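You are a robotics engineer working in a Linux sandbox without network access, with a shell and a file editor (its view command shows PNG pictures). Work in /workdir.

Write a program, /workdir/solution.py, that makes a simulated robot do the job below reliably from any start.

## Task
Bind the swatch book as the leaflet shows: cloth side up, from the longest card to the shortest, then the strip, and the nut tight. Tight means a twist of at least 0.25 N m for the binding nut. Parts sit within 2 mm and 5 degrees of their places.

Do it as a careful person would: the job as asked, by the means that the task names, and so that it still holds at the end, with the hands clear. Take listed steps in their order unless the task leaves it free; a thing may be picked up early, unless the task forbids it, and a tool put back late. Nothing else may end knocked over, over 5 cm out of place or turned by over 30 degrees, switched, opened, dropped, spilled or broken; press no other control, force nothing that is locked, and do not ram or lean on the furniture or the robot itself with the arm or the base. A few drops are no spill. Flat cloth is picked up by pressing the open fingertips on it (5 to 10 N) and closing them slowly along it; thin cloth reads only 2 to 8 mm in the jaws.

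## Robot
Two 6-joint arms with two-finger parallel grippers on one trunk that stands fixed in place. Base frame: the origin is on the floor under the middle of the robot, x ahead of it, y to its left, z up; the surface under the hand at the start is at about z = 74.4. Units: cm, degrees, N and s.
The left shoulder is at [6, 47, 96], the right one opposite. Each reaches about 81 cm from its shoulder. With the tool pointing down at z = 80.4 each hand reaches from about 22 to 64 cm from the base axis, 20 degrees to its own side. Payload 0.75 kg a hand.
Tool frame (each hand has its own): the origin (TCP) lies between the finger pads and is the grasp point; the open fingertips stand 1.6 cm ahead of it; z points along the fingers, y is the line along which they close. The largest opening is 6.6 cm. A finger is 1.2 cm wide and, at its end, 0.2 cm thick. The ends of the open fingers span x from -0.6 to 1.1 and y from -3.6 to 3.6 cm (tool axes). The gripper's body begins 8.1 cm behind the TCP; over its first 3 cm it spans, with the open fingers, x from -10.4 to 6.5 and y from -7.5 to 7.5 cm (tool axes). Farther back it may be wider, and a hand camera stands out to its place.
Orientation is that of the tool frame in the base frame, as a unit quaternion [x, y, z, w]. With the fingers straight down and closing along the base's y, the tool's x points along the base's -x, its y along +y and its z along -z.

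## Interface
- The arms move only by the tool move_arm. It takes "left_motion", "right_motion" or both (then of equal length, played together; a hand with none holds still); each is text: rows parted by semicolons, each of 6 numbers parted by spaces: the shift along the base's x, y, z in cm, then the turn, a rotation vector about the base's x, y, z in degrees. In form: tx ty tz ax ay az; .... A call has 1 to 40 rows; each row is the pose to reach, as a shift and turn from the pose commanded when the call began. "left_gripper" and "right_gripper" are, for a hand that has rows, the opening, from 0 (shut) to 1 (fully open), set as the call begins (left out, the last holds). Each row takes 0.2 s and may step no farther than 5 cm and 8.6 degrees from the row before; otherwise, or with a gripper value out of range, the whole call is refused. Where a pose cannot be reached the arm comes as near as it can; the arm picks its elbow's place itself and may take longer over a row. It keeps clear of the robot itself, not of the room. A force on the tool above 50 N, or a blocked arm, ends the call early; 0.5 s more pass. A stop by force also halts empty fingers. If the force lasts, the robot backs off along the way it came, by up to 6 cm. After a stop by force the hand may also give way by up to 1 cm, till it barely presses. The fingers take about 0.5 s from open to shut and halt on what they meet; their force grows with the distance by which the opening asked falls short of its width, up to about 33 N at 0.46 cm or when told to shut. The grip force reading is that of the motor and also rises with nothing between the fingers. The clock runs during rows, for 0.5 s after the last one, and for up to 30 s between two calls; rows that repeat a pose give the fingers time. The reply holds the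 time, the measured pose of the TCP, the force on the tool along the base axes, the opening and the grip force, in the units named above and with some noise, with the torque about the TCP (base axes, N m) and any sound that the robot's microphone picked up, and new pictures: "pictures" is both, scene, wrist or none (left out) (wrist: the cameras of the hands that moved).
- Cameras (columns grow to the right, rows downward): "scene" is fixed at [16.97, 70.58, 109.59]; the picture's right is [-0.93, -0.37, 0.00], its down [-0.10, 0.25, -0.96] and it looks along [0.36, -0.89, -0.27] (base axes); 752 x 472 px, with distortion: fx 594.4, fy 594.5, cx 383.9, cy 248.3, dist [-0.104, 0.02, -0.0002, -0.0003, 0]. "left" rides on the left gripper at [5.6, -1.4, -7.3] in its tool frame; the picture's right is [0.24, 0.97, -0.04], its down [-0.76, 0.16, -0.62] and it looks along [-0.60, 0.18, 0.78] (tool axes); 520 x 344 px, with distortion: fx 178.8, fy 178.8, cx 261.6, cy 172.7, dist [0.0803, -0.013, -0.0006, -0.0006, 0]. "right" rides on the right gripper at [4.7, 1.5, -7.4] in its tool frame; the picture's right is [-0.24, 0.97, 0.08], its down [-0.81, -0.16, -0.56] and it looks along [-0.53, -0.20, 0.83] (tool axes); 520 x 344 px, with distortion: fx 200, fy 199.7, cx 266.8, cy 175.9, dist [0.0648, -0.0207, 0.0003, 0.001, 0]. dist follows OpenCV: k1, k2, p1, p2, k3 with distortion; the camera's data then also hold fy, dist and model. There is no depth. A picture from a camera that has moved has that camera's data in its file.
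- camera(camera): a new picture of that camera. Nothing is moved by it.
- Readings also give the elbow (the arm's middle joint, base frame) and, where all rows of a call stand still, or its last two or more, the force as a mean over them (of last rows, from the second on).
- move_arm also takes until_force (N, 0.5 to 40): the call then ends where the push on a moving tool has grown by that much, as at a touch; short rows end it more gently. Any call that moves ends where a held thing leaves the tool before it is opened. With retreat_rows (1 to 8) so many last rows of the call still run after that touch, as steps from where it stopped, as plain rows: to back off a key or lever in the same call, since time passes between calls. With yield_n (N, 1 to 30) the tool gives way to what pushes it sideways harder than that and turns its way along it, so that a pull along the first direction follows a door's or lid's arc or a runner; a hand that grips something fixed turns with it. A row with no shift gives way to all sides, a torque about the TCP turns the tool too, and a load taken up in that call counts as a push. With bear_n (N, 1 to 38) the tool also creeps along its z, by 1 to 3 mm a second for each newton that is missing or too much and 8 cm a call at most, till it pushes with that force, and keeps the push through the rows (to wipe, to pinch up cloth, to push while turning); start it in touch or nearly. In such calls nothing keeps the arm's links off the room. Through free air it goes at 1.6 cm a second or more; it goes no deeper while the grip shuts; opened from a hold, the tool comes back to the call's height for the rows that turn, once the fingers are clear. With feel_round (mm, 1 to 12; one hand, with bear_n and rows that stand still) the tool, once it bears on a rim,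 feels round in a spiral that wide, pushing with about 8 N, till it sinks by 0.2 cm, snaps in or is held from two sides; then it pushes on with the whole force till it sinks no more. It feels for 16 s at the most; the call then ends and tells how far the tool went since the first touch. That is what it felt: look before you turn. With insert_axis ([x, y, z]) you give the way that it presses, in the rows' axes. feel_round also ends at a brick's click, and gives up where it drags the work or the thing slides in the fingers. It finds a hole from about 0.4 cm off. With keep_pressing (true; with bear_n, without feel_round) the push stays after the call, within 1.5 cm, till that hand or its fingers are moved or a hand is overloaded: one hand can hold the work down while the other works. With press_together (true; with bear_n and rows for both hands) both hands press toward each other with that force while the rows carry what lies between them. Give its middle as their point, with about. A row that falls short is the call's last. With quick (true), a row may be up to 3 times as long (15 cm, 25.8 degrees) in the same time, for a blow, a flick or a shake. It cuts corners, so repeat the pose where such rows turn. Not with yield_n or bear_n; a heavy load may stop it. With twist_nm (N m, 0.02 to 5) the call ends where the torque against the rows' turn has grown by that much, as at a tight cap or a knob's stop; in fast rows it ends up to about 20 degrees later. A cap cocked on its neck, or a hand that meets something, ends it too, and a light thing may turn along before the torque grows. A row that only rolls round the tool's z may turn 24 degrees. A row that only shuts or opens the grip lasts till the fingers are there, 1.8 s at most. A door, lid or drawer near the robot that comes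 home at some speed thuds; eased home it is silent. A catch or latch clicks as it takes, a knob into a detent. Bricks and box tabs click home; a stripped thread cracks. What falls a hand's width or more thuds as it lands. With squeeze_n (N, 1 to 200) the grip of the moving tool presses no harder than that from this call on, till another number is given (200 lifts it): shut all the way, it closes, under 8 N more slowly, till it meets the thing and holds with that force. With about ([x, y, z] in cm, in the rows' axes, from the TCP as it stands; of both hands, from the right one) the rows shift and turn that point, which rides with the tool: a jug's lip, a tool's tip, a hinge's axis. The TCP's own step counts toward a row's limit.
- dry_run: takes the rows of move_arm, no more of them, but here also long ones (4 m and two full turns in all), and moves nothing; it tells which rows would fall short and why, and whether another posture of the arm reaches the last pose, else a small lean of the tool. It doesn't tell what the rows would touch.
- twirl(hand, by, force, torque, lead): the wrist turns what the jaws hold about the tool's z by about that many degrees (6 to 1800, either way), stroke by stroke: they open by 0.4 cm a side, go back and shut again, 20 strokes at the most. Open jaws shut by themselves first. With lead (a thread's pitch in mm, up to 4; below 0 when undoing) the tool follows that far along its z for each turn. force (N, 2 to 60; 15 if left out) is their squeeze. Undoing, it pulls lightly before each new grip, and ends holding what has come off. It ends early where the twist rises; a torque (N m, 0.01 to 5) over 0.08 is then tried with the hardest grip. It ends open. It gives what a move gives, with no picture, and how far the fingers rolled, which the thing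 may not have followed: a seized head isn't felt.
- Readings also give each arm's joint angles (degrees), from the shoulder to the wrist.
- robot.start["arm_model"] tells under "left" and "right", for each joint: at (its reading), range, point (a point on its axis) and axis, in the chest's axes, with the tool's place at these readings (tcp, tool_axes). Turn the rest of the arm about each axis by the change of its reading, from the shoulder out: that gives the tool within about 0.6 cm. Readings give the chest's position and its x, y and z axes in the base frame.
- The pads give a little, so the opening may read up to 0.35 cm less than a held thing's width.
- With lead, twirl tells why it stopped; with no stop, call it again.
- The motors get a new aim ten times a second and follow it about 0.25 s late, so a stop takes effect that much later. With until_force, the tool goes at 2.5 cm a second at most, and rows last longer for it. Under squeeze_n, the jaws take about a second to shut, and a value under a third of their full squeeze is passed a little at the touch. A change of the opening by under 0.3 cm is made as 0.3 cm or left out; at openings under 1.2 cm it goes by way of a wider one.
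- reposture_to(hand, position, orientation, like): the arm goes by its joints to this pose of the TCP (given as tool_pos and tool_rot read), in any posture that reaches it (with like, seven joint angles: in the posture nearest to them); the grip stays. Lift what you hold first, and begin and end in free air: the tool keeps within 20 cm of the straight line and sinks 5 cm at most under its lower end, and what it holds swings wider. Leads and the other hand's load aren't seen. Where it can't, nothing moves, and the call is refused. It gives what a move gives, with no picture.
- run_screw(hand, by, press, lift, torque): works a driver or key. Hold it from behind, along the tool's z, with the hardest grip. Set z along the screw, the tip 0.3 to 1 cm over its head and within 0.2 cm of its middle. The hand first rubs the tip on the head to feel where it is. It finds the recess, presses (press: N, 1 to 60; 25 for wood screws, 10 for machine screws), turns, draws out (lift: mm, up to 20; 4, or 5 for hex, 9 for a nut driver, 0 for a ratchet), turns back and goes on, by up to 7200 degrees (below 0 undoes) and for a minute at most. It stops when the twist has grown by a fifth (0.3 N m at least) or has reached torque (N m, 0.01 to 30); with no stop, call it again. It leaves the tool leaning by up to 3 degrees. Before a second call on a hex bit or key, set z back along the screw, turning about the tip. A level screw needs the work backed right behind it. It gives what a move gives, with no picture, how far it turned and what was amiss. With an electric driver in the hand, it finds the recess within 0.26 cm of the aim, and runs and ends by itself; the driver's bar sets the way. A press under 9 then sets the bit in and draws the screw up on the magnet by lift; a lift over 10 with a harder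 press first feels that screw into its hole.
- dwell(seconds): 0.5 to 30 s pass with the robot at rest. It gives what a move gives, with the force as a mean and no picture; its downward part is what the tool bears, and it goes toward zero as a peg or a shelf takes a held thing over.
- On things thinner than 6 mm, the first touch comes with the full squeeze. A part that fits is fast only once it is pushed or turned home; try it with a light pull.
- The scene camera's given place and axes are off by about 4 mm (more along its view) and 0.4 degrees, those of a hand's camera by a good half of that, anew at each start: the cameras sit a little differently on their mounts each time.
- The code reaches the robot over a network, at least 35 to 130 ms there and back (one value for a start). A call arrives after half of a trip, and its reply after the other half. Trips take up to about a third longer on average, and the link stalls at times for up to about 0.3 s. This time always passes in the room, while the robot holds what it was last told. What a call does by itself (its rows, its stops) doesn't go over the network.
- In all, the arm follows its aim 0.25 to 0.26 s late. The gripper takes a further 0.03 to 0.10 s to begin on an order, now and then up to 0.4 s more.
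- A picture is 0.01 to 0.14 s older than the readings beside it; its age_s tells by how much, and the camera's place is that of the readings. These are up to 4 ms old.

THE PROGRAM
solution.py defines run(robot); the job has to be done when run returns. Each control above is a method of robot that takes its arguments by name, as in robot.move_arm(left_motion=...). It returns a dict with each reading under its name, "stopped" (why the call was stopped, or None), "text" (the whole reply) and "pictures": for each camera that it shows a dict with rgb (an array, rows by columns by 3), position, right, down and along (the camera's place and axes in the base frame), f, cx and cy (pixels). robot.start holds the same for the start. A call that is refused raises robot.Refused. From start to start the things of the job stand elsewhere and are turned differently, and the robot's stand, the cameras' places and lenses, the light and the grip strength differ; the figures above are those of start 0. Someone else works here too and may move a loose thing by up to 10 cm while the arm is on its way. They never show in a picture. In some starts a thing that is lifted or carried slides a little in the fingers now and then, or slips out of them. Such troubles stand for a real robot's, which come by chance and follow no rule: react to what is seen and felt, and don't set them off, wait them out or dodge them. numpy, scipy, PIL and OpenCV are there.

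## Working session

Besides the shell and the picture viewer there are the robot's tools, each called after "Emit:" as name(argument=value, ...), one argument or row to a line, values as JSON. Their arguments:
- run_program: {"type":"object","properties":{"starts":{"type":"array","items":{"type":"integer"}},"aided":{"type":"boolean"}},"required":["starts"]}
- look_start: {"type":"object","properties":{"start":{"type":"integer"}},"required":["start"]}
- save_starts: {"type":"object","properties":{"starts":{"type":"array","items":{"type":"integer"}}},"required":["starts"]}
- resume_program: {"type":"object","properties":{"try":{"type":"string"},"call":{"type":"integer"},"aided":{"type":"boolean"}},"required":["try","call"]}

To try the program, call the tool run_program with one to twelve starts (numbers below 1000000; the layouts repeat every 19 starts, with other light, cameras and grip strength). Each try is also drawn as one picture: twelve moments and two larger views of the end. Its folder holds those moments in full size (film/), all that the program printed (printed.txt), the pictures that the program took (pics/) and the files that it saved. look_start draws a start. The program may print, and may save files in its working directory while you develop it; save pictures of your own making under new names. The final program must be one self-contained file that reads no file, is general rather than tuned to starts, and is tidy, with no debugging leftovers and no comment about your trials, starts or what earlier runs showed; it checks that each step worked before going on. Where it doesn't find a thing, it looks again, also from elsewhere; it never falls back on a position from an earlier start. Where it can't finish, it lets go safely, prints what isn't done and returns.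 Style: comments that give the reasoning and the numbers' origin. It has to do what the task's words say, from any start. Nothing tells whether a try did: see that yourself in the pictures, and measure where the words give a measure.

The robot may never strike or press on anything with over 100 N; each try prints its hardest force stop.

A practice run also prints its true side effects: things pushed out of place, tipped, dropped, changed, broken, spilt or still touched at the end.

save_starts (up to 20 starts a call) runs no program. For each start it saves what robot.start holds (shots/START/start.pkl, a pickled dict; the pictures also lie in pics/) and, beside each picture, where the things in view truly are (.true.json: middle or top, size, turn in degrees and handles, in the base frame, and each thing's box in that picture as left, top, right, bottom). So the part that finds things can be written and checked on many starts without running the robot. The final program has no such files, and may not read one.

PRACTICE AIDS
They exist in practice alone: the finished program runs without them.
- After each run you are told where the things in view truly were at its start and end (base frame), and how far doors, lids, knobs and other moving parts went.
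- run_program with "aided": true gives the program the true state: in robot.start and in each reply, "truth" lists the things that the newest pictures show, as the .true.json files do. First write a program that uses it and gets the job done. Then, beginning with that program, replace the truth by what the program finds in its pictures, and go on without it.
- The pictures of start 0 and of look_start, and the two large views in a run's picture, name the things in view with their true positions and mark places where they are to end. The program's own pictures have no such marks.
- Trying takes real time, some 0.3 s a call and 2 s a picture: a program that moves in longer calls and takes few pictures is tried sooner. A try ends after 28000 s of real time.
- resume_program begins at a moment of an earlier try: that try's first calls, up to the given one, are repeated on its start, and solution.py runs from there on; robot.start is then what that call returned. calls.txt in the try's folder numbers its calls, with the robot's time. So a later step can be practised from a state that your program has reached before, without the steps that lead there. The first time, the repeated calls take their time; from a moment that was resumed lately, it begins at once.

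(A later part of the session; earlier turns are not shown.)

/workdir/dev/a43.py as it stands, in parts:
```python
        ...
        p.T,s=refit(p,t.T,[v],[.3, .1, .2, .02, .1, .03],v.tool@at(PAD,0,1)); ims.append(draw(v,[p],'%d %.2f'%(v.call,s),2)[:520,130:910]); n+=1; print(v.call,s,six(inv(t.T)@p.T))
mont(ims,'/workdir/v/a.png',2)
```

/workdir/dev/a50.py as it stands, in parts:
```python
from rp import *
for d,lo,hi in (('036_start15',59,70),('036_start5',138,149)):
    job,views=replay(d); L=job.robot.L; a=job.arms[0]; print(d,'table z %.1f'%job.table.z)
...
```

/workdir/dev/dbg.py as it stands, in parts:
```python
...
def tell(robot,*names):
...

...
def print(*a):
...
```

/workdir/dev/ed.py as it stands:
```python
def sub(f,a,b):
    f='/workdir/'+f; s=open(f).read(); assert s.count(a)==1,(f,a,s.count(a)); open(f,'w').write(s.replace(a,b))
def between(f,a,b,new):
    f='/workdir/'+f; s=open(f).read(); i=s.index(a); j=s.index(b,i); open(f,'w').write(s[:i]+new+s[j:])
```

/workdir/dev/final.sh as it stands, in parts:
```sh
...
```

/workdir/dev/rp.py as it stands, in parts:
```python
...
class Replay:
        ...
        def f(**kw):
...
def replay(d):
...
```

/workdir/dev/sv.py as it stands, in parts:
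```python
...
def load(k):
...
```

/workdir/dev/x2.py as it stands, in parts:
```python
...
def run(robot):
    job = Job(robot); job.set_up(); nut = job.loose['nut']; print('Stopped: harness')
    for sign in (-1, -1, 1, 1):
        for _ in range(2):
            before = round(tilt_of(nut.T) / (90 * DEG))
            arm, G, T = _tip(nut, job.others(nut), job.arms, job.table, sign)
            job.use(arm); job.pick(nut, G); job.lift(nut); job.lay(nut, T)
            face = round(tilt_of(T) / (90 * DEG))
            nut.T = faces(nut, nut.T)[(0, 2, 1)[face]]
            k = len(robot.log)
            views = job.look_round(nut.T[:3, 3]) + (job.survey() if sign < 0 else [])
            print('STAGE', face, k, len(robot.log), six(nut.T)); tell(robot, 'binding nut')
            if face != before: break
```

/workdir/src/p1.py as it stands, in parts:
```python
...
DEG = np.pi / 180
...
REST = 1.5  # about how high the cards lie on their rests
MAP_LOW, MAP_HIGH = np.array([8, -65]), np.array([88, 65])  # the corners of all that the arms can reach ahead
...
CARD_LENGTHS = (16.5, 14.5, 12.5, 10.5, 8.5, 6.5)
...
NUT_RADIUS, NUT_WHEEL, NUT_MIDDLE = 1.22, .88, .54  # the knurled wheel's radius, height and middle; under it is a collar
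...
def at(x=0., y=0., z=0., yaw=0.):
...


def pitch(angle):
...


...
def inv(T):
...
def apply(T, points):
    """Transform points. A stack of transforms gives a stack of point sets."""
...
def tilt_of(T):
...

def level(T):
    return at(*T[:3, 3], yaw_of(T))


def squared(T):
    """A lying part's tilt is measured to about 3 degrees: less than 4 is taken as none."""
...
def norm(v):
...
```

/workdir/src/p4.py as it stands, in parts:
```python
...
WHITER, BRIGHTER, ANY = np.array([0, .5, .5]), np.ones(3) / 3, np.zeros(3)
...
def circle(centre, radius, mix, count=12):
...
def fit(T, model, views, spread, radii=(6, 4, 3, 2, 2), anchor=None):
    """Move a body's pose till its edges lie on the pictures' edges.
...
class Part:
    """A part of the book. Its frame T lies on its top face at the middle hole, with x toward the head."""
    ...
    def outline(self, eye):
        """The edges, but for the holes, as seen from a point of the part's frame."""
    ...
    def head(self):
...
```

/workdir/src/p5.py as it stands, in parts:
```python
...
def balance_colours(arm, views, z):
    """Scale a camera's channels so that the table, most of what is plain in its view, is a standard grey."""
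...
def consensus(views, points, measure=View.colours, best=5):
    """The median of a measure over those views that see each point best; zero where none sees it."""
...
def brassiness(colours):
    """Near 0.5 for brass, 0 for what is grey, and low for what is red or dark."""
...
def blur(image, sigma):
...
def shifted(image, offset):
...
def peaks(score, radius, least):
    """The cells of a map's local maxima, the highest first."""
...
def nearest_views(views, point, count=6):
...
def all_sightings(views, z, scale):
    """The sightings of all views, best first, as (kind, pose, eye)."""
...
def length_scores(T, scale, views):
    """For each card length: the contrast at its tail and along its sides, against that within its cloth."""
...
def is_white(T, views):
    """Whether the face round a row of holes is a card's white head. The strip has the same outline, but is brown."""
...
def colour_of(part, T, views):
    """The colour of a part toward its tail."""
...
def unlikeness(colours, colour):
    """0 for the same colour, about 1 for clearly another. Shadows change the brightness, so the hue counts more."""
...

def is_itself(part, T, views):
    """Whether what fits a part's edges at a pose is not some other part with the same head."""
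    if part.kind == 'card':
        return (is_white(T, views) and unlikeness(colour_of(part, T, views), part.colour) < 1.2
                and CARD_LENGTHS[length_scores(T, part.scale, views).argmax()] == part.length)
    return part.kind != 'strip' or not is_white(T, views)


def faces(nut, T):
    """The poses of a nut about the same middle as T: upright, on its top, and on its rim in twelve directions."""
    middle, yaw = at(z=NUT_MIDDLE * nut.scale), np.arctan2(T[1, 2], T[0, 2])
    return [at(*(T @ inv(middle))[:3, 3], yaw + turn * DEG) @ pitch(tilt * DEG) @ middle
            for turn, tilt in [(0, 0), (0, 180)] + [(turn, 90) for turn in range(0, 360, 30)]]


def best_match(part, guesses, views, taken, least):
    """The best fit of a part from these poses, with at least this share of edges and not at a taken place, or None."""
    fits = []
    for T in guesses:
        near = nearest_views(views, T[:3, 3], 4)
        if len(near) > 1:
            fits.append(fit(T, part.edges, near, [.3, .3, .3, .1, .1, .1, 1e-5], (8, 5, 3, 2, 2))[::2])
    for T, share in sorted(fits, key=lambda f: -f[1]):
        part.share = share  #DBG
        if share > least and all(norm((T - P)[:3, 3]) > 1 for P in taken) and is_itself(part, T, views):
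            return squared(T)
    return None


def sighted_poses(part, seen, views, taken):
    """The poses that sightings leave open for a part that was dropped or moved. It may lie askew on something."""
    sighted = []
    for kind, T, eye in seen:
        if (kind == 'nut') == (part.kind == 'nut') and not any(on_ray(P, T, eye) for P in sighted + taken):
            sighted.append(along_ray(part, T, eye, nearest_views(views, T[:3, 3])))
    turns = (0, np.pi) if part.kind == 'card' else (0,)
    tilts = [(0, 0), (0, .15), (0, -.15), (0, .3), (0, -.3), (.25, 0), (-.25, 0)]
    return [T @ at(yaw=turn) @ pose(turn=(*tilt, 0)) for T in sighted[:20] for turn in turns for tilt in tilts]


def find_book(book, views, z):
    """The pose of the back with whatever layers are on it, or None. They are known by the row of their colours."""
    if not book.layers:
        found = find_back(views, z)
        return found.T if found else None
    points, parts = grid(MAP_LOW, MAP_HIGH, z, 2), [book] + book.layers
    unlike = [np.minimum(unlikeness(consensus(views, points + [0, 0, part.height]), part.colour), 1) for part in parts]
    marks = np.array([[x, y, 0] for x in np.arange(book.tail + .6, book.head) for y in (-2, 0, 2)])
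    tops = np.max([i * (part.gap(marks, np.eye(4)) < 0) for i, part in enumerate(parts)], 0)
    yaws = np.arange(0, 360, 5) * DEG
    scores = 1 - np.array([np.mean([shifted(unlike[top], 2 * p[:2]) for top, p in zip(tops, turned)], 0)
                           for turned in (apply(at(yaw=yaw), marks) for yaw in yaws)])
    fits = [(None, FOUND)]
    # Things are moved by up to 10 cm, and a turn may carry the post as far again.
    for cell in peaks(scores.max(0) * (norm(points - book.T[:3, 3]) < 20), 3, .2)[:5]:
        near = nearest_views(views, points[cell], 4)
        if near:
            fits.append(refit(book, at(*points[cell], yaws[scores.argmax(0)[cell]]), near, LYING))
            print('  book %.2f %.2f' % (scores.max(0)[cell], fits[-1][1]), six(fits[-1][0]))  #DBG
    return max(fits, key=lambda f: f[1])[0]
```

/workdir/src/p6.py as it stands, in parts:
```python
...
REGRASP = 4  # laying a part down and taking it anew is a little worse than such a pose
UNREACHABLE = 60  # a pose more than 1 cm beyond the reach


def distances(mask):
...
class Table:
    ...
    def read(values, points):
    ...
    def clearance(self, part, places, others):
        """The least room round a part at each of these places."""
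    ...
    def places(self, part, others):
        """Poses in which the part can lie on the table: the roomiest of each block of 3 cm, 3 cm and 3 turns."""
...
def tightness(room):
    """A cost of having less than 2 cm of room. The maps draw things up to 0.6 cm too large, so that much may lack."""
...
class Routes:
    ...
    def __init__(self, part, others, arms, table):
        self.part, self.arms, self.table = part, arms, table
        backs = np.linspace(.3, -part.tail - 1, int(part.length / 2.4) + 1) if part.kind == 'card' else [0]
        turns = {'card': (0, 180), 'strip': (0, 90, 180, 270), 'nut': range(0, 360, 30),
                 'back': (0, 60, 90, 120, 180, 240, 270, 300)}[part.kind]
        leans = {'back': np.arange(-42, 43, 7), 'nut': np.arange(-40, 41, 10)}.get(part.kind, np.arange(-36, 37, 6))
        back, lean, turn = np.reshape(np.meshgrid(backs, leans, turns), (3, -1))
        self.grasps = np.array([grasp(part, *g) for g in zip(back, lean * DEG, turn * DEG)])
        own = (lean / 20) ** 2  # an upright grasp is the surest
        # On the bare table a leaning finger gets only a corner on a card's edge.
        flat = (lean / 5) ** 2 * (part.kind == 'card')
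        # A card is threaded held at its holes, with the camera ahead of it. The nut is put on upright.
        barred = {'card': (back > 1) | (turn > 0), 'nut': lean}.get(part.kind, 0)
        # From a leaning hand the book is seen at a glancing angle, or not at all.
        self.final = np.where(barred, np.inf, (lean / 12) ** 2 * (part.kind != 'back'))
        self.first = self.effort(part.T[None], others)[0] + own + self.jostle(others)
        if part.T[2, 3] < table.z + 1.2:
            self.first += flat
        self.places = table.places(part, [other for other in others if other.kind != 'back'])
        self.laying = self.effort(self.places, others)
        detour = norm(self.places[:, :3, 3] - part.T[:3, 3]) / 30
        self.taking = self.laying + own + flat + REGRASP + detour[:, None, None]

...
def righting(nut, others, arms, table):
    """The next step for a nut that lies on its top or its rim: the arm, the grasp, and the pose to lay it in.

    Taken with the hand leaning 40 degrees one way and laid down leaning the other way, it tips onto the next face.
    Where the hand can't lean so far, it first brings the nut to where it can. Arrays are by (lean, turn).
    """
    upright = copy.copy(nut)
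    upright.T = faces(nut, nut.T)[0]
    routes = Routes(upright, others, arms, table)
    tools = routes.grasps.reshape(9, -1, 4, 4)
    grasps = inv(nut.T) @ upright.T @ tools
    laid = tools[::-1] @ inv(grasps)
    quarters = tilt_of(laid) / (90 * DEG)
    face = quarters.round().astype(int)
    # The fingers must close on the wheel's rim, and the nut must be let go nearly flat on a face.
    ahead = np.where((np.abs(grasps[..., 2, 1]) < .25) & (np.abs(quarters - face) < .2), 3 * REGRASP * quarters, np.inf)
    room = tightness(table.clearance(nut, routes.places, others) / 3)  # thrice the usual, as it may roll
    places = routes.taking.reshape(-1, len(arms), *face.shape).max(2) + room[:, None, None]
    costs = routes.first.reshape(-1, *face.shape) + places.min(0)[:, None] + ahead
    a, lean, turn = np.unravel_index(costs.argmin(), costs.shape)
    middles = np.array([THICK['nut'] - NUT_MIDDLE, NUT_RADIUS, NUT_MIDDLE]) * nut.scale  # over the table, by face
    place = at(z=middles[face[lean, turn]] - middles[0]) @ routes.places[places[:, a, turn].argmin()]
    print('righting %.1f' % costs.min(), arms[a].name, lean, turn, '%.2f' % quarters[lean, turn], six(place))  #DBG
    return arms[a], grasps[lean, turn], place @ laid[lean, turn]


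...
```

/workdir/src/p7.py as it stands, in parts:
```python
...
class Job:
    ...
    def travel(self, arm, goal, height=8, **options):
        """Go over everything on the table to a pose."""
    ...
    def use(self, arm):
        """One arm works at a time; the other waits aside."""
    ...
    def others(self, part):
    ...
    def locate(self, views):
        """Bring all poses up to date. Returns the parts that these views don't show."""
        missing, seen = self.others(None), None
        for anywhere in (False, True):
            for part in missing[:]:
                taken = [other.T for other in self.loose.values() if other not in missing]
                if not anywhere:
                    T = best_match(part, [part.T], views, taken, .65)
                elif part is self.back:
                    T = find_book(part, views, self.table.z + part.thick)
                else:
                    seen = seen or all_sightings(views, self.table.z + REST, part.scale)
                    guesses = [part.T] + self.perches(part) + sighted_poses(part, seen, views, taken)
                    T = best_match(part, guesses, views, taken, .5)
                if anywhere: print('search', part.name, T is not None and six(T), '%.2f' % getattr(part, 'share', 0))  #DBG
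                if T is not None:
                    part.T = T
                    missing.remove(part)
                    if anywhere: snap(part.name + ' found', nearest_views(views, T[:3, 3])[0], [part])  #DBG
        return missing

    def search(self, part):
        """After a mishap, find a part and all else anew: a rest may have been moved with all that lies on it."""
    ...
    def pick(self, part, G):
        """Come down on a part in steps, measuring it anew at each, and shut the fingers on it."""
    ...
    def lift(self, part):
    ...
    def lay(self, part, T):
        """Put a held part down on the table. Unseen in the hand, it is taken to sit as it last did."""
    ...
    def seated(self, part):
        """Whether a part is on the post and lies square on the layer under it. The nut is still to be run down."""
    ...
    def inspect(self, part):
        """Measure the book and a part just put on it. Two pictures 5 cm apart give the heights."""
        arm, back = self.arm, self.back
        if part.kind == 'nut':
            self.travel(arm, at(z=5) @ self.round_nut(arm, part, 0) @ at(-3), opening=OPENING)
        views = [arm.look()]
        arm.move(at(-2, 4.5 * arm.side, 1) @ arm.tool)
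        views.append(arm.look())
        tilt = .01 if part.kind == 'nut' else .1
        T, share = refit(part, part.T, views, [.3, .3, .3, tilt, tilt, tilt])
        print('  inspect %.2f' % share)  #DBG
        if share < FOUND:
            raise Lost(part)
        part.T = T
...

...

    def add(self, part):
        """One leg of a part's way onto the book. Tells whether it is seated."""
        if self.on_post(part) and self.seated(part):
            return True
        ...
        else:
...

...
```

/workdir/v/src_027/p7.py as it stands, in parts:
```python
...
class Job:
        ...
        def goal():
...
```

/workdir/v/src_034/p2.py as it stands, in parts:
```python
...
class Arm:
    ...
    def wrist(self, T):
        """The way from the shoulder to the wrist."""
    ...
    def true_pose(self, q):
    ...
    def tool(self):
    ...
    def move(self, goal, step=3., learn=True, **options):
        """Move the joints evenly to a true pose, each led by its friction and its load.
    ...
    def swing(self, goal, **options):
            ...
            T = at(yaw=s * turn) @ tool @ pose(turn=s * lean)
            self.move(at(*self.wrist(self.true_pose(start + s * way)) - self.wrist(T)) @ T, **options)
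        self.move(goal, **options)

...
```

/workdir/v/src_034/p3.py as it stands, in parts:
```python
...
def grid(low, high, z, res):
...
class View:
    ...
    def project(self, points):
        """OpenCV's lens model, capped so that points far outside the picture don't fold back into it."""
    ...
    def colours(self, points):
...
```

View /workdir/runs/036_start5/film.png

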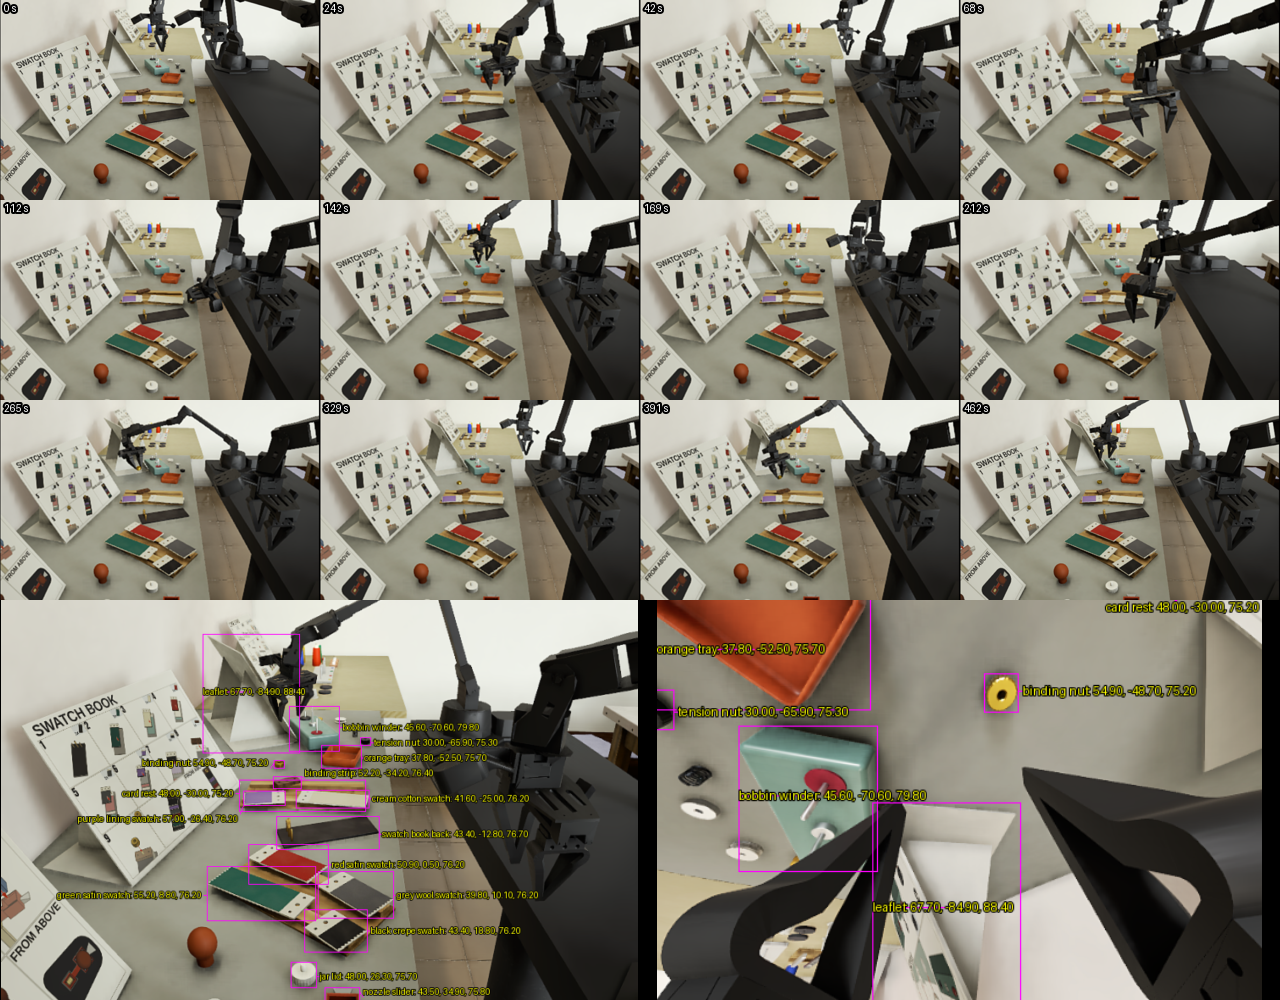

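View /workdir/runs/036_start11/d001.jpg

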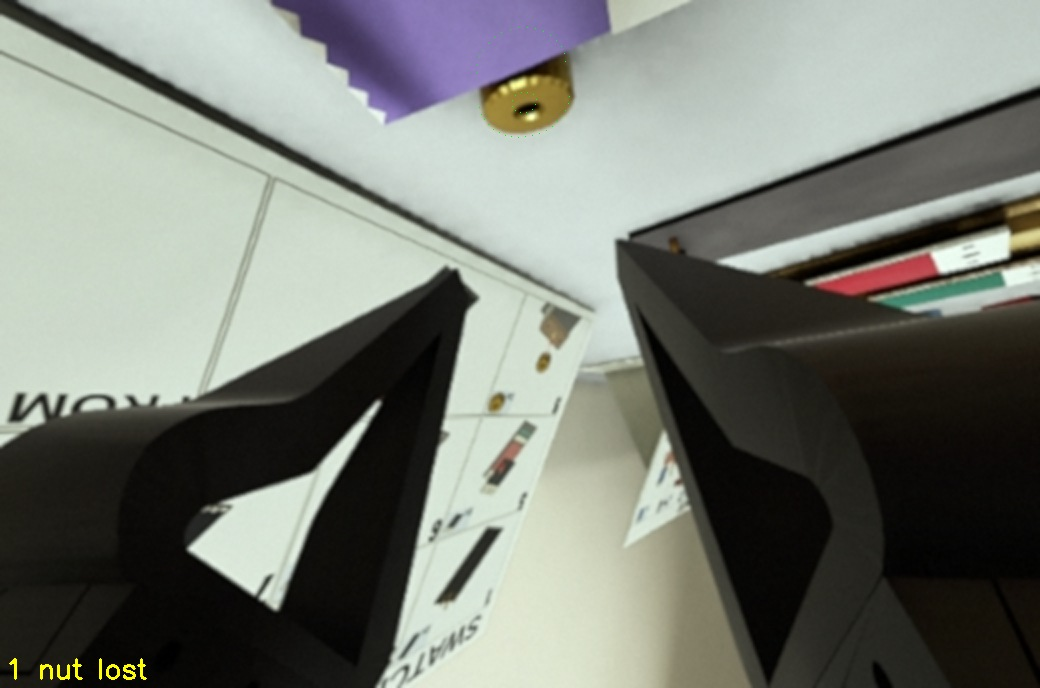

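```bash
cd /workdir/dev && python3 - <<'E'
from ed import *
sub('src/p2.py',"""            self.move(at(*self.wrist(self.true_pose(start + s * way)) - self.wrist(T)) @ T, **options)
""","""            T[:3, 3] += self.wrist(self.true_pose(start + s * way)) - self.wrist(T)
            T[2, 3] = max(T[2, 3], min(tool[2, 3], goal[2, 3]))  # a hand that straightens on the way would dip
            self.move(T, **options)
""")
sub('src/p6.py','''    """The next step for a nut that lies on its top or its rim: the arm, the grasp, and the pose to lay it in.

    Taken with the hand leaning 40 degrees one way and laid down leaning the other way, it tips onto the next face.
    Where the hand can't lean so far, it first brings the nut to where it can. Arrays are by (lean, turn).
    """
''','''    """Plan a quarter turn for a nut that lies on its top or its rim. Arrays are by the grasp's (lean, turn).

    Taken with the hand leaning 40 degrees one way and laid down leaning the other way, it tips onto the next face.
    Where the hand can't lean so far, it first brings the nut to where it can.
    Returns the arm, the grasp, the tool's upright pose at the new place, and the nut's pose there.
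    """
''')
sub('src/p6.py',"""    room = tightness(table.clearance(nut, routes.places, others) / 3)  # thrice the usual, as it may roll
""","""    # It may roll, so it gets twice the usual room. The hand sweeps wide, so it stays near the low rests.
    room = (tightness(table.clearance(nut, routes.places, others) / 2)
            + table.read(table.gaps, routes.places[:, :3, 3]) / 2)
""")
sub('src/p6.py',"    return arms[a], grasps[lean, turn], place @ laid[lean, turn]\n","    return arms[a], grasps[lean, turn], place @ tools[len(tools) // 2, turn], place @ laid[lean, turn]\n")
sub('src/p6.py',"tools = routes.grasps.reshape(9, -1, 4, 4)","tools = routes.grasps.reshape(len(NUT_LEANS), -1, 4, 4)")
sub('src/p6.py',"'nut': np.arange(-40, 41, 10)}","'nut': NUT_LEANS}")
sub('src/p6.py',"""UNREACHABLE = 60  # a pose more than 1 cm beyond the reach
""","""UNREACHABLE = 60  # a pose more than 1 cm beyond the reach
NUT_LEANS = np.arange(-40, 41, 10)  # degrees; at 40 the hand's body is still 1 cm over the table
""")
E
cat off.py | head -20; cat > a51.py <<'E'
from rp import *
import re
for d in ('036_start15','036_start5','036_start0'):
    job,views=replay(d); nut=job.loose['nut']
    for face,lo,hi in [map(int,m) for m in re.findall(r'STAGE (\d) (\d+) (\d+)',open(f'/workdir/runs/{d}/log.txt').read())]:
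        V=list(views(lo,hi)); t=V[-1].raw['binding nut']; c=np.array(t['centre']); out=[]
        T0=at(*c)@at(z=.7)
        near=nearest_views(V,c,4)
        F=[fit(T,nut.edges,near,[.3,.3,.3,.1,.1,.1,1e-5],(8,5,3,2,2))[::2] for T in faces(nut,T0)]
        b=max(F[2:],key=lambda f:f[1])
        s=''
        for tag,W in (('all',V),('survey',V[4:])):
            if len(W)<4: continue
            seen=all_sightings(W,job.table.z+REST,nut.scale)
            P=sighted_poses(nut,seen,W,[])[::7]
            D=[norm(p[:3,3]-c) for p in P]
            s+=' | %s n=%d nearest #%s %s'%(tag,len(P),np.argmin(D) if D else '-',(P[np.argmin(D)][:3,3]-c).round(1) if D else '')
        print(d[4:],'face',face,' '.join('%.2f(%d)'%(f[1],tilt_of(f[0])/DEG) for f in (F[0],F[1],b)),s)
E
python3 a51.py
```

```text
import pickle,glob,sys,time
sys.path.insert(0,'/workdir/dev')
from mont import mont
for _f in sorted(glob.glob('/workdir/src/p*.py')): exec(compile(open(_f).read(),_f,'exec'))
np.set_printoptions(precision=2, suppress=True, linewidth=200)
class Fake:
    def __init__(s,st): s.start=st
def loadrun(d):
    L=pickle.load(open(glob.glob(f'/workdir/runs/{d}*/log.pkl')[0],'rb')); r=Fake(L[0][2]); A=[Arm(r,n) for n in ('right','left')]; V=[]
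    for k,(n,kw,rep) in enumerate(L):
        for a in A:
            if a.name+'_tool_pos' in rep: a.read(rep)
            if a.name in rep.get('pictures',{}): v=View(a,rep['pictures'][a.name]); v.truth=rep.get('truth'); v.call=k; v.width=a.width; V.append(v)
    return L,A,V
exec(open('/workdir/dev/dbg.py').read())
start15 face 1 0.52(2) 0.49(178) 0.78(90)  | all n=3 nearest #1 [ 0.8 36.8  3.6] | survey n=3 nearest #1 [ 0.8 36.8  3.6]
start15 face 2 0.68(3) 0.89(176) 0.53(78)  | all n=4 nearest #0 [-0.   0.2  0.6] | survey n=4 nearest #0 [0.  0.2 0.6]
start15 face 1 0.48(1) 0.49(178) 0.72(90)  | all n=0 nearest #- 
start15 face 0 0.81(2) 0.80(173) 0.43(95)  | all n=1 nearest #0 [ 0.1 -0.   0.5]
start5 face 1 0.52(2) 0.56(174) 0.68(90)  | all n=4 nearest #0 [ 0.6 11.5  0.9] | survey n=3 nearest #1 [ 0.5 11.5  0.9]
start5 face 2 0.79(5) 0.94(177) 0.59(92)  | all n=2 nearest #0 [0.  0.1 0.6] | survey n=2 nearest #0 [-0.1 -0.   0.5]
start5 face 1 0.54(5) 0.60(173) 0.79(86)  | all n=0 nearest #- 
start5 face 0 0.80(1) 0.73(172) 0.49(86)  | all n=1 nearest #0 [-0.1  0.1  0.6]
back [(0.21, np.float64(1.03))]
start0 face 1 0.46(4) 0.48(175) 0.81(90)  | all n=3 nearest #2 [-0.   0.5 -0.4] | survey n=3 nearest #2 [-0.   0.5 -0.4]
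start0 face 2 0.78(4) 0.90(178) 0.58(82)  | all n=3 nearest #0 [0.1 0.  0.4] | survey n=3 nearest #0 [ 0.2 -0.2  0.2]
start0 face 1 0.51(5) 0.51(172) 0.89(84)  | all n=1 nearest #0 [-0.2  0.6 -0.1]
start0 face 0 0.85(1) 0.75(174) 0.41(82)  | all n=1 nearest #0 [0.1 0.  0.4]
```

```bash
cd /workdir/dev && cat > a52.py <<'E'
from rp import *
import re
rows=[]
for d in ('036_start15','036_start5','036_start0'):
    job,views=replay(d); nut=job.loose['nut']; row=[]
    for face,lo,hi in [map(int,m) for m in re.findall(r'STAGE (\d) (\d+) (\d+)',open(f'/workdir/runs/{d}/log.txt').read())]:
        V=list(views(lo,hi)); c=np.array(V[-1].raw['binding nut']['centre'])
        N=nearest_views(V,c,4); N+=N[:4-len(N)]
        for v in N:
            u=v.project(c); row.append(cv2.resize(cv2.getRectSubPix(v.rgb,(44,44),tuple(map(float,u))),(132,132),interpolation=cv2.INTER_CUBIC))
    rows+= [np.hstack(row[:8]),np.hstack(row[8:])]
cv2.imwrite('/workdir/v/a.png',np.vstack(rows)[...,::-1])
E
python3 a52.py
```

```text
(no output)
```

View /workdir/v/a.png

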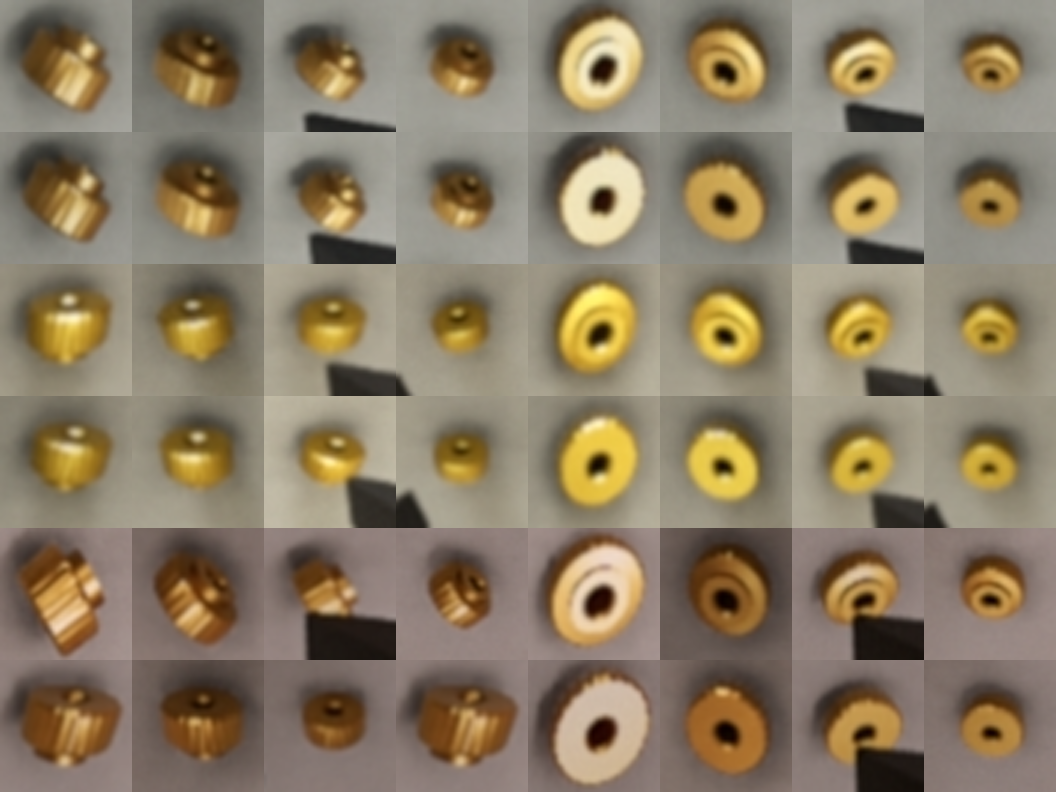

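```bash
cd /workdir/dev && python3 - <<'E'
from ed import *
sub('src/p5.py','''def is_itself(part, T, views):
    """Whether what fits a part's edges at a pose is not some other part with the same head."""
''','''def relief(nut, T, views):
    """How much the light varies from the hole outward on a nut's upper side: under 0.1 if flat, more at a collar."""
    out = circle([0, 0, 0], nut.scale, ANY)[:, :3]
    points = apply(T, np.linspace(.55, .95, 7)[:, None, None] * out - [0, 0, nut.thick * (T[2, 2] < 0)])
    return np.median([np.percentile(np.ptp(np.log(view.colours(points)[..., 0] + 15), axis=0), 70)
                      for view in nearest_views(views, T[:3, 3], 3)])


def is_itself(part, T, views):
    """Whether what fits a part's edges at a pose is not some other part with the same head."""
''')
sub('src/p5.py','''def find_book(book''','''def brass_spots(views, z):
    """The five places on the level z that are most brassy against a ring of 2.5 cm round them."""
    points = grid(MAP_LOW, MAP_HIGH, z, 2)
    brass = blur(brassiness(consensus(views, points)), 1)
    around = np.percentile([shifted(brass, 2 * p) for p in circle([0, 0, 0], 2.5, ANY)[:, :2]], 70, 0)
    return [at(*points[cell]) for cell in peaks(brass - around, 4, .1)[:5]]


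def find_book(book''')
E
cat sv.py t_loc.py; cat > a53.py <<'E'
from rp import *
import re
for d in ('036_start15','036_start5','036_start0'):
    job,views=replay(d); nut=job.loose['nut']
    for face,lo,hi in [map(int,m) for m in re.findall(r'STAGE (\d) (\d+) (\d+)',open(f'/workdir/runs/{d}/log.txt').read())]:
        V=list(views(lo,hi)); t=V[-1].raw['binding nut']; c=np.array(t['centre']); s=''
        for W in (V,V[4:]):
            if len(W)<4: continue
            near=nearest_views(W,c,4)
            F=[fit(T,nut.edges,near,[.3,.3,.3,.1,.1,.1,1e-5],(8,5,3,2,2))[::2] for T in faces(nut,at(*c)@at(z=.7))]
            s+=' | '+' '.join('%.2f/r%.2f'%(f[1],relief(nut,f[0],W)) for f in F[:2])+' rim %.2f'%max(f[1] for f in F[2:])+' br %.2f'%np.median([brassiness(v.colours(c+np.eye(3)*.6)) for v in near])
            P=brass_spots(W,job.table.z+1.22); D=[norm(p[:2,3]-c[:2]) for p in P]; s+=' spot#%d %.1f'%(np.argmin(D),min(D))
        print(d[4:],face,s)
E
python3 a53.py
```

```text
from off import *
import os
from lay import layout
def load(k):
    L,A,V=loadrun('02?_start%d'%(k+38)); f='/workdir/v/cal_%d.pkl'%k
    if not os.path.exists(f):
        sh=[find_fingers(a,[v for v in V if v.arm is a]) for a in A]; P=calibrate(A,V,match_views(V,76))
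        pickle.dump(([a.errors for a in A],P,sh),open(f,'wb'))
    E,P,sh=pickle.load(open(f,'rb'))
    for a,e in zip(A,E): a.errors=e
    for v in V: v.place()
    T={}
    for n,kw,r in L:
        for t in r.get('truth',[]): T[t['name'],tuple(t['centre'])]=t
    load.things=list(T.values()); load.sh=sh
    return A,V,truth_parts(load.things),P
if __name__=='__main__':
    ims=[]
    for k in range(19):
        t0=time.time(); A,V,T,P=load(k); tz=T['back'].T[2,3]-T['back'].thick
        E=np.array([fit(p.T,p.edges,V,[1,1,.5,.01,.01,.1,.03])[0][:3,3]-p.T[:3,3] for p in T.values()])
        print(k,len(P),'%.2f'%(np.median(P[:,2])-tz),np.array(load.sh),E.mean(0),E.std(0),'%.1fs'%(time.time()-t0))
        g=grid(MAP_LOW,MAP_HIGH,tz+E[:,2].mean(),3)
        C=np.array([np.where(v.sees(g)[...,None],v.colours(g),np.nan) for v in V]); ims.append(np.nan_to_num(np.nanmedian(C,0)).astype(np.uint8)[::-1,::-1])
    mont(ims,'/workdir/v/a.png',4)
from sv import *
snap=lambda *a:None
rng=np.random.default_rng(1)
for k in map(int,sys.argv[1:]):
    A,V,T,P=load(k); z=np.median(P[:,2])
    for a in A: balance_colours(a,[v for v in V if v.arm is a],z-2)
    parts={n:Part(*p) for n,p in pickle.load(open('/workdir/v/found_%d.pkl'%k,'rb')).items()}
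    for p in parts.values(): p.colour=np.median(consensus(V,apply(p.T,[[x*p.tail,y*p.half,0] for x in (.5,.7) for y in (-.3,.3)])),0)
    job=Job.__new__(Job); job.back=parts['back']; job.loose={n:parts[n] for n in ORDER}; job.table=Table(V,job.back,list(job.loose.values()))
    T0={n:p.T for n,p in parts.items()}; out=[]
    import off; off.print=lambda *a:None; off.snap=snap
    for mode in (0,1):
        if mode:
            for n,p in parts.items(): a=rng.uniform(0,7); p.T=at(*rng.uniform(2,10)*np.array([np.cos(a),np.sin(a)]))@T0[n]
            parts['card 3'].T=T0['card 1']; parts['card 4'].T=T0['card 6']; parts['strip'].T=T0['card 5']
        t0=time.time(); m=job.locate(V)
        out.append(([p.name for p in m],[n for n,p in parts.items() if p not in m and (norm((p.T-T0[n])[:3,3])>.4 or p.kind=='card' and p.T[:3,0]@T0[n][:3,0]<.99)],'%.0fs'%(time.time()-t0)))
    _b=__import__('builtins'); _b.print(k,out)
start15 1  | 0.52/r0.29 0.49/r0.30 rim 0.78 br 0.29 spot#0 0.1 | 0.55/r0.20 0.56/r0.19 rim 0.69 br 0.30 spot#0 0.1
start15 2  | 0.68/r0.21 0.89/r0.17 rim 0.53 br 0.31 spot#0 0.2 | 0.67/r0.17 0.82/r0.10 rim 0.60 br 0.31 spot#0 0.7
start15 1  | 0.48/r0.21 0.49/r0.24 rim 0.72 br 0.30 spot#0 0.2
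start15 0  | 0.81/r0.06 0.80/r0.09 rim 0.43 br 0.33 spot#0 0.2
start5 1  | 0.52/r0.34 0.56/r0.37 rim 0.68 br 0.46 spot#0 0.1 | 0.70/r0.16 0.67/r0.19 rim 0.88 br 0.44 spot#0 0.5
start5 2  | 0.79/r0.15 0.94/r0.19 rim 0.59 br 0.47 spot#0 0.2 | 0.79/r0.09 0.89/r0.08 rim 0.71 br 0.45 spot#0 0.2
start5 1  | 0.54/r0.27 0.60/r0.33 rim 0.79 br 0.46 spot#0 0.1
start5 0  | 0.80/r0.05 0.73/r0.08 rim 0.49 br 0.47 spot#0 0.2
start0 1  | 0.46/r0.53 0.48/r0.40 rim 0.81 br 0.31 spot#0 0.4 | 0.53/r0.34 0.50/r0.35 rim 0.81 br 0.27 spot#0 0.3
start0 2  | 0.78/r0.28 0.90/r0.18 rim 0.58 br 0.34 spot#0 0.2 | 0.78/r0.12 0.91/r0.13 rim 0.69 br 0.36 spot#0 0.5
start0 1  | 0.51/r0.28 0.51/r0.19 rim 0.89 br 0.36 spot#0 0.1
start0 0  | 0.85/r0.05 0.75/r0.07 rim 0.41 br 0.35 spot#0 0.2
```

```bash
cd /workdir/dev && python3 - <<'E'
from ed import *
between('src/p5.py','def relief(nut','def is_itself','''def flatness(nut, T, views):
    """A merit of an upright nut's top for being plain. Its light varies by about 0.05, or 0.25 where a collar shows."""
    spokes = apply(T, np.linspace(.55, .95, 7)[:, None, None] * circle([0, 0, 0], nut.scale, ANY)[:, :3])
    changes = [np.percentile(np.ptp(np.log(view.colours(spokes)[..., 0] + 15), axis=0), 70) for view in views]
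    return .15 - min(np.median(changes), .25)


''')
between('src/p5.py','def is_itself','def faces','''def is_itself(part, T, views):
    """Whether what fits a part's edges at a pose is not some other thing with a like outline."""
    if part.kind == 'card':
        return (is_white(T, views) and unlikeness(colour_of(part, T, views), part.colour) < 1.2
                and CARD_LENGTHS[length_scores(T, part.scale, views).argmax()] == part.length)
    if part.kind == 'nut':
        return brassiness(colour_of(part, T, views)) > .15
    return part.kind == 'back' or not is_white(T, views)


''')
between('src/p5.py','    fits = []\n    for T in guesses','def sighted_poses','''    fits = []
    for T in guesses:
        near = nearest_views(views, T[:3, 3], 4)
        if len(near) > 1:
            T, _, share = fit(T, part.edges, near, [.3, .3, .3, .1, .1, .1, 1e-5], (8, 5, 3, 2, 2))
            # The outline hardly tells an upright nut from one that lies on its top.
            fits.append((T, share + (flatness(part, T, near[:3]) if part.kind == 'nut' and not fallen(T) else 0)))
    for T, share in sorted(fits, key=lambda f: -f[1]):
        part.share = share  #DBG
        if share > least and all(norm((T - P)[:3, 3]) > 1 for P in taken) and is_itself(part, T, views):
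            return squared(T)
    return None


''')
sub('src/p5.py',"""    turns = (0, np.pi) if part.kind == 'card' else (0,)
""","""    if part.kind == 'nut':
        return [P for T in sighted[:20] for P in faces(part, T)]
    turns = (0, np.pi) if part.kind == 'card' else (0,)
""")
sub('src/p5.py','''def brass_spots(views, z):
    """The five places on the level z that are most brassy against a ring of 2.5 cm round them."""
    points = grid(MAP_LOW, MAP_HIGH, z, 2)
''','''def rolled_poses(nut, views, z):
    """On its rim the nut shows no hole. It may be at the few spots that are brassier than the table z round them."""
    points = grid(MAP_LOW, MAP_HIGH, z + nut.half, 2)
''')
sub('src/p5.py',"""    around = np.percentile([shifted(brass, 2 * p) for p in circle([0, 0, 0], 2.5, ANY)[:, :2]], 70, 0)
    return [at(*points[cell]) for cell in peaks(brass - around, 4, .1)[:5]]
""","""    around = np.percentile([shifted(brass, 2 * p) for p in circle([0, 0, 0], 2 * nut.half, ANY)[:, :2]], 70, 0)
    return [T for cell in peaks(brass - around, 4, .1)[:5] for T in faces(nut, at(*points[cell]) @ at(z=NUT_MIDDLE))]
""")
sub('src/p1.py','''def level(T):
''','''def fallen(T):
    return tilt_of(T) > 60 * DEG


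def level(T):
''')
sub('src/p7.py',"""                    T = best_match(part, [part.T], views, taken, .65)
""","""                    guesses = [part.T] + (faces(part, part.T) if part.kind == 'nut' else [])
                    T = best_match(part, guesses, views, taken, .65)
""")
sub('src/p7.py',"""sighted_poses(part, seen, views, taken)
""","""sighted_poses(part, seen, views, taken)
                    guesses += rolled_poses(part, views, self.table.z) if part.kind == 'nut' else []
""")
sub('src/p7.py','''    def add(self, part):
        """One leg of a part's way onto the book. Tells whether it is seated."""
''','''    def tip_over(self, nut):
        """Turn a fallen nut toward upright and see how it lies then. The hand leans only on the spot."""
        nut.T = max(faces(nut, nut.T), key=lambda T: T[:3, 2] @ nut.T[:3, 2])
        arm, G, over, T = righting(nut, self.others(nut), self.arms, self.table)
        self.use(arm)
        self.pick(nut, G)
        self.lift(nut)
        self.travel(arm, at(z=8) @ over)
        self.lay(nut, T)
        self.search(nut)

    def add(self, part):
        """One leg of a part's way onto the book. Tells whether it is seated."""
        if part.kind == 'nut' and fallen(part.T):
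            self.tip_over(part)
            return False
''')
E
cat > a54.py <<'E'
from rp import *
import re,off
off.snap=lambda *a:None; P=print; off.print=lambda *a:None
rng=np.random.default_rng(0)
for d in ('036_start15','036_start5','036_start0'):
    job,views=replay(d); nut=job.loose['nut']
    for face,lo,hi in [map(int,m) for m in re.findall(r'STAGE (\d) (\d+) (\d+)',open(f'/workdir/runs/{d}/log.txt').read())]:
        V=list(views(lo,hi)); t=V[-1].raw['binding nut']; c=np.array(t['centre']); s=''
        if len(V)<8: job.others=lambda p:[nut]
        for W in (V,V[4:]):
            if len(W)<4: continue
            for offs in ([0,0,.7],[3,2,5]):
                nut.T=at(*c+offs); t0=time.time(); m=job.locate(W)
                s+=' | %s tilt %d err %.2f sh %.2f %.0fs'%([p.name for p in m],tilt_of(nut.T)/DEG,norm(apply(nut.T,[0,0,-.7*nut.scale])-c),nut.share,time.time()-t0)
        P(d[4:],face,s)
E
cat > a55.py <<'E'
from sv import *
for k in range(19):
    A,V,T,P=load(k); z=np.median(P[:,2])
    for a in A: balance_colours(a,[v for v in V if v.arm is a],z-2)
    nut=Part(*pickle.load(open('/workdir/v/found_%d.pkl'%k,'rb'))['nut']); near=nearest_views(V,nut.T[:3,3],4)
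    F=[fit(T,nut.edges,near,[.3,.3,.3,.1,.1,.1,1e-5],(8,5,3,2,2))[::2] for T in faces(nut,nut.T)]
    print(k,'up %.2f +%.2f top %.2f rim %.2f brass %.2f'%(F[0][1],flatness(nut,F[0][0],near[:3]),F[1][1],max(f[1] for f in F[2:]),brassiness(colour_of(nut,nut.T,V))))
E
python3 a54.py > /tmp/o1 2>&1 & python3 a55.py; wait; cat /tmp/o1
```

```text
0 up 0.90 +0.11 top 0.87 rim 0.53 brass 0.45
1 up 0.67 +0.11 top 0.68 rim 0.52 brass 0.23
2 up 0.83 +0.07 top 0.79 rim 0.52 brass 0.43
3 up 0.86 +0.10 top 0.81 rim 0.50 brass 0.36
4 up 0.93 +0.09 top 0.91 rim 0.61 brass 0.45
5 up 0.85 +0.10 top 0.68 rim 0.51 brass 0.38
6 up 0.91 +0.10 top 0.83 rim 0.59 brass 0.42
7 up 0.77 +0.06 top 0.72 rim 0.47 brass 0.24
8 up 0.89 +0.09 top 0.86 rim 0.54 brass 0.39
9 up 0.87 +0.05 top 0.76 rim 0.57 brass 0.35
10 up 0.81 +0.07 top 0.78 rim 0.60 brass 0.42
11 up 0.88 +0.08 top 0.90 rim 0.55 brass 0.34
12 up 0.81 +0.10 top 0.74 rim 0.51 brass 0.10
13 up 0.92 +0.09 top 0.89 rim 0.58 brass 0.32
14 up 0.87 +0.09 top 0.75 rim 0.46 brass 0.18
15 up 0.87 +0.06 top 0.82 rim 0.59 brass 0.47
16 up 0.87 +0.09 top 0.87 rim 0.53 brass 0.17
17 up 0.86 +0.06 top 0.86 rim 0.64 brass 0.37
18 up 0.85 +0.10 top 0.81 rim 0.50 brass 0.39
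start15 1  | [] tilt 90 err 0.09 sh 0.78 1s | [] tilt 90 err 0.09 sh 0.77 6s | [] tilt 93 err 0.14 sh 0.69 0s | [] tilt 96 err 0.22 sh 0.73 5s
start15 2  | [] tilt 176 err 0.13 sh 0.89 1s | [] tilt 176 err 0.14 sh 0.91 6s | [] tilt 178 err 0.11 sh 0.82 1s | [] tilt 177 err 0.11 sh 0.84 5s
start15 1  | [] tilt 90 err 0.15 sh 0.72 0s | [] tilt 89 err 0.13 sh 0.72 1s
start15 0  | [] tilt 0 err 0.11 sh 0.90 0s | [] tilt 0 err 0.11 sh 0.90 1s
start5 1  | [] tilt 90 err 0.17 sh 0.68 1s | [] tilt 87 err 0.11 sh 0.79 6s | [] tilt 85 err 0.24 sh 0.88 1s | [] tilt 85 err 0.24 sh 0.87 5s
start5 2  | [] tilt 177 err 0.09 sh 0.94 1s | [] tilt 177 err 0.09 sh 0.95 5s | [] tilt 177 err 0.25 sh 0.89 1s | [] tilt 177 err 0.21 sh 0.90 5s
start5 1  | [] tilt 86 err 0.07 sh 0.79 0s | [] tilt 86 err 0.08 sh 0.79 1s
start5 0  | [] tilt 0 err 0.14 sh 0.90 0s | [] tilt 0 err 0.12 sh 0.90 1s
start0 1  | [] tilt 91 err 0.21 sh 0.82 1s | [] tilt 88 err 16.59 sh 0.57 6s | [] tilt 93 err 0.34 sh 0.81 1s | [] tilt 94 err 0.38 sh 0.80 6s
start0 2  | [] tilt 178 err 0.24 sh 0.90 1s | [] tilt 178 err 0.26 sh 0.91 6s | [] tilt 176 err 0.37 sh 0.91 1s | [] tilt 177 err 0.45 sh 0.89 6s
start0 1  | [] tilt 84 err 0.32 sh 0.89 0s | [] tilt 85 err 0.34 sh 0.89 1s
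start0 0  | [] tilt 0 err 0.28 sh 0.95 0s | [] tilt 0 err 0.30 sh 0.94 1s
```

```bash
cd /workdir/dev && python3 - <<'E'
from ed import *
between('src/p5.py','def flatness(nut','def faces','''def is_itself(part, T, views):
    """Whether what fits a part's edges at a pose is not some other part with the same head."""
    if part.kind == 'card':
        return (is_white(T, views) and unlikeness(colour_of(part, T, views), part.colour) < 1.2
                and CARD_LENGTHS[length_scores(T, part.scale, views).argmax()] == part.length)
    return part.kind != 'strip' or not is_white(T, views)


def doubt(nut, T, views):
    """What to take off a nut's share of edges, since its outline is much the same on either face.

    An upright nut's top is plain: from the hole outward its light varies by 0.05, but by up to 0.25 over a collar.
    """
    if fallen(T):
        return .1
    spokes = apply(T, np.linspace(.55, .95, 7)[:, None, None] * circle([0, 0, 0], nut.scale, ANY)[:, :3])
    changes = [np.percentile(np.ptp(np.log(view.colours(spokes)[..., 0] + 15), axis=0), 70) for view in views]
    return min(np.median(changes), .25) - .05


''')
sub('src/p5.py',"""            # The outline hardly tells an upright nut from one that lies on its top.
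            fits.append((T, share + (flatness(part, T, near[:3]) if part.kind == 'nut' and not fallen(T) else 0)))
""","""            fits.append((T, share - (doubt(part, T, near[:3]) if part.kind == 'nut' else 0)))
""")
E
python3 a54.py | cut -c1-170
cat > x2.py <<'E'
_righting = righting
def _wrong(nut, others, arms, table):
    F = at(z=-2 * NUT_MIDDLE * nut.scale) @ pitch(np.pi)
    fake = copy.copy(nut); fake.T = nut.T @ F
    arm, G, over, T = _righting(fake, others, arms, table)
    T = T @ inv(F)
    face = round(tilt_of(T) / (90 * DEG))
    T = at(z=table.z + (.86, 1.22, .54)[face] * nut.scale - apply(T, [0, 0, -.54 * nut.scale])[2]) @ T
    return arm, F @ G, over, T
_add = Job.add; _S = [True]
def _add2(self, part):
    global righting
    if part.kind == 'nut':
        print('NUT tilt %d' % (tilt_of(part.T) / DEG)); tell(self.robot, 'binding nut')
        if _S[0] and tilt_of(part.T) < 150 * DEG:
            print('Stopped: harness'); righting = _wrong; self.tip_over(part); return False
        _S[0] = False; righting = _righting
    return _add(self, part)
Job.add = _add2
E
cd ..; sh dev/final.sh; sh dev/mk.sh dev/x2.py
```

```text
start15 1  | [] tilt 90 err 0.09 sh 0.68 1s | [] tilt 90 err 0.09 sh 0.67 6s | [] tilt 96 err 0.22 sh 0.63 5s | [] tilt 96 err 0.22 sh 0.63 5s
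start15 2  | [] tilt 176 err 0.13 sh 0.79 1s | [] tilt 176 err 0.14 sh 0.81 6s | [] tilt 178 err 0.11 sh 0.72 1s | [] tilt 177 err 0.11 sh 0.74 5s
start15 1  | [] tilt 24 err 23.49 sh 0.64 1s | [] tilt 24 err 23.49 sh 0.64 1s
start15 0  | [] tilt 0 err 0.11 sh 0.80 0s | [] tilt 0 err 0.11 sh 0.80 1s
start5 1  | [] tilt 87 err 0.11 sh 0.69 6s | [] tilt 87 err 0.11 sh 0.69 6s | [] tilt 85 err 0.24 sh 0.78 1s | [] tilt 85 err 0.24 sh 0.77 5s
start5 2  | [] tilt 177 err 0.09 sh 0.84 1s | [] tilt 177 err 0.09 sh 0.85 5s | [] tilt 177 err 0.25 sh 0.79 1s | [] tilt 177 err 0.21 sh 0.80 5s
start5 1  | [] tilt 86 err 0.07 sh 0.69 0s | [] tilt 86 err 0.08 sh 0.69 1s
start5 0  | [] tilt 0 err 0.14 sh 0.80 0s | [] tilt 0 err 0.12 sh 0.80 1s
start0 1  | [] tilt 91 err 0.21 sh 0.72 1s | ['nut'] tilt 0 err 5.60 sh 0.06 6s | [] tilt 93 err 0.34 sh 0.71 1s | [] tilt 94 err 0.38 sh 0.70 6s
start0 2  | [] tilt 178 err 0.24 sh 0.80 1s | [] tilt 178 err 0.26 sh 0.81 6s | [] tilt 176 err 0.37 sh 0.81 1s | [] tilt 177 err 0.45 sh 0.79 6s
start0 1  | [] tilt 84 err 0.32 sh 0.79 0s | [] tilt 85 err 0.34 sh 0.79 1s
start0 0  | [] tilt 0 err 0.28 sh 0.85 0s | [] tilt 0 err 0.30 sh 0.84 1s
long line 53
undefined set() unused {'_'}
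1831 final.py
```

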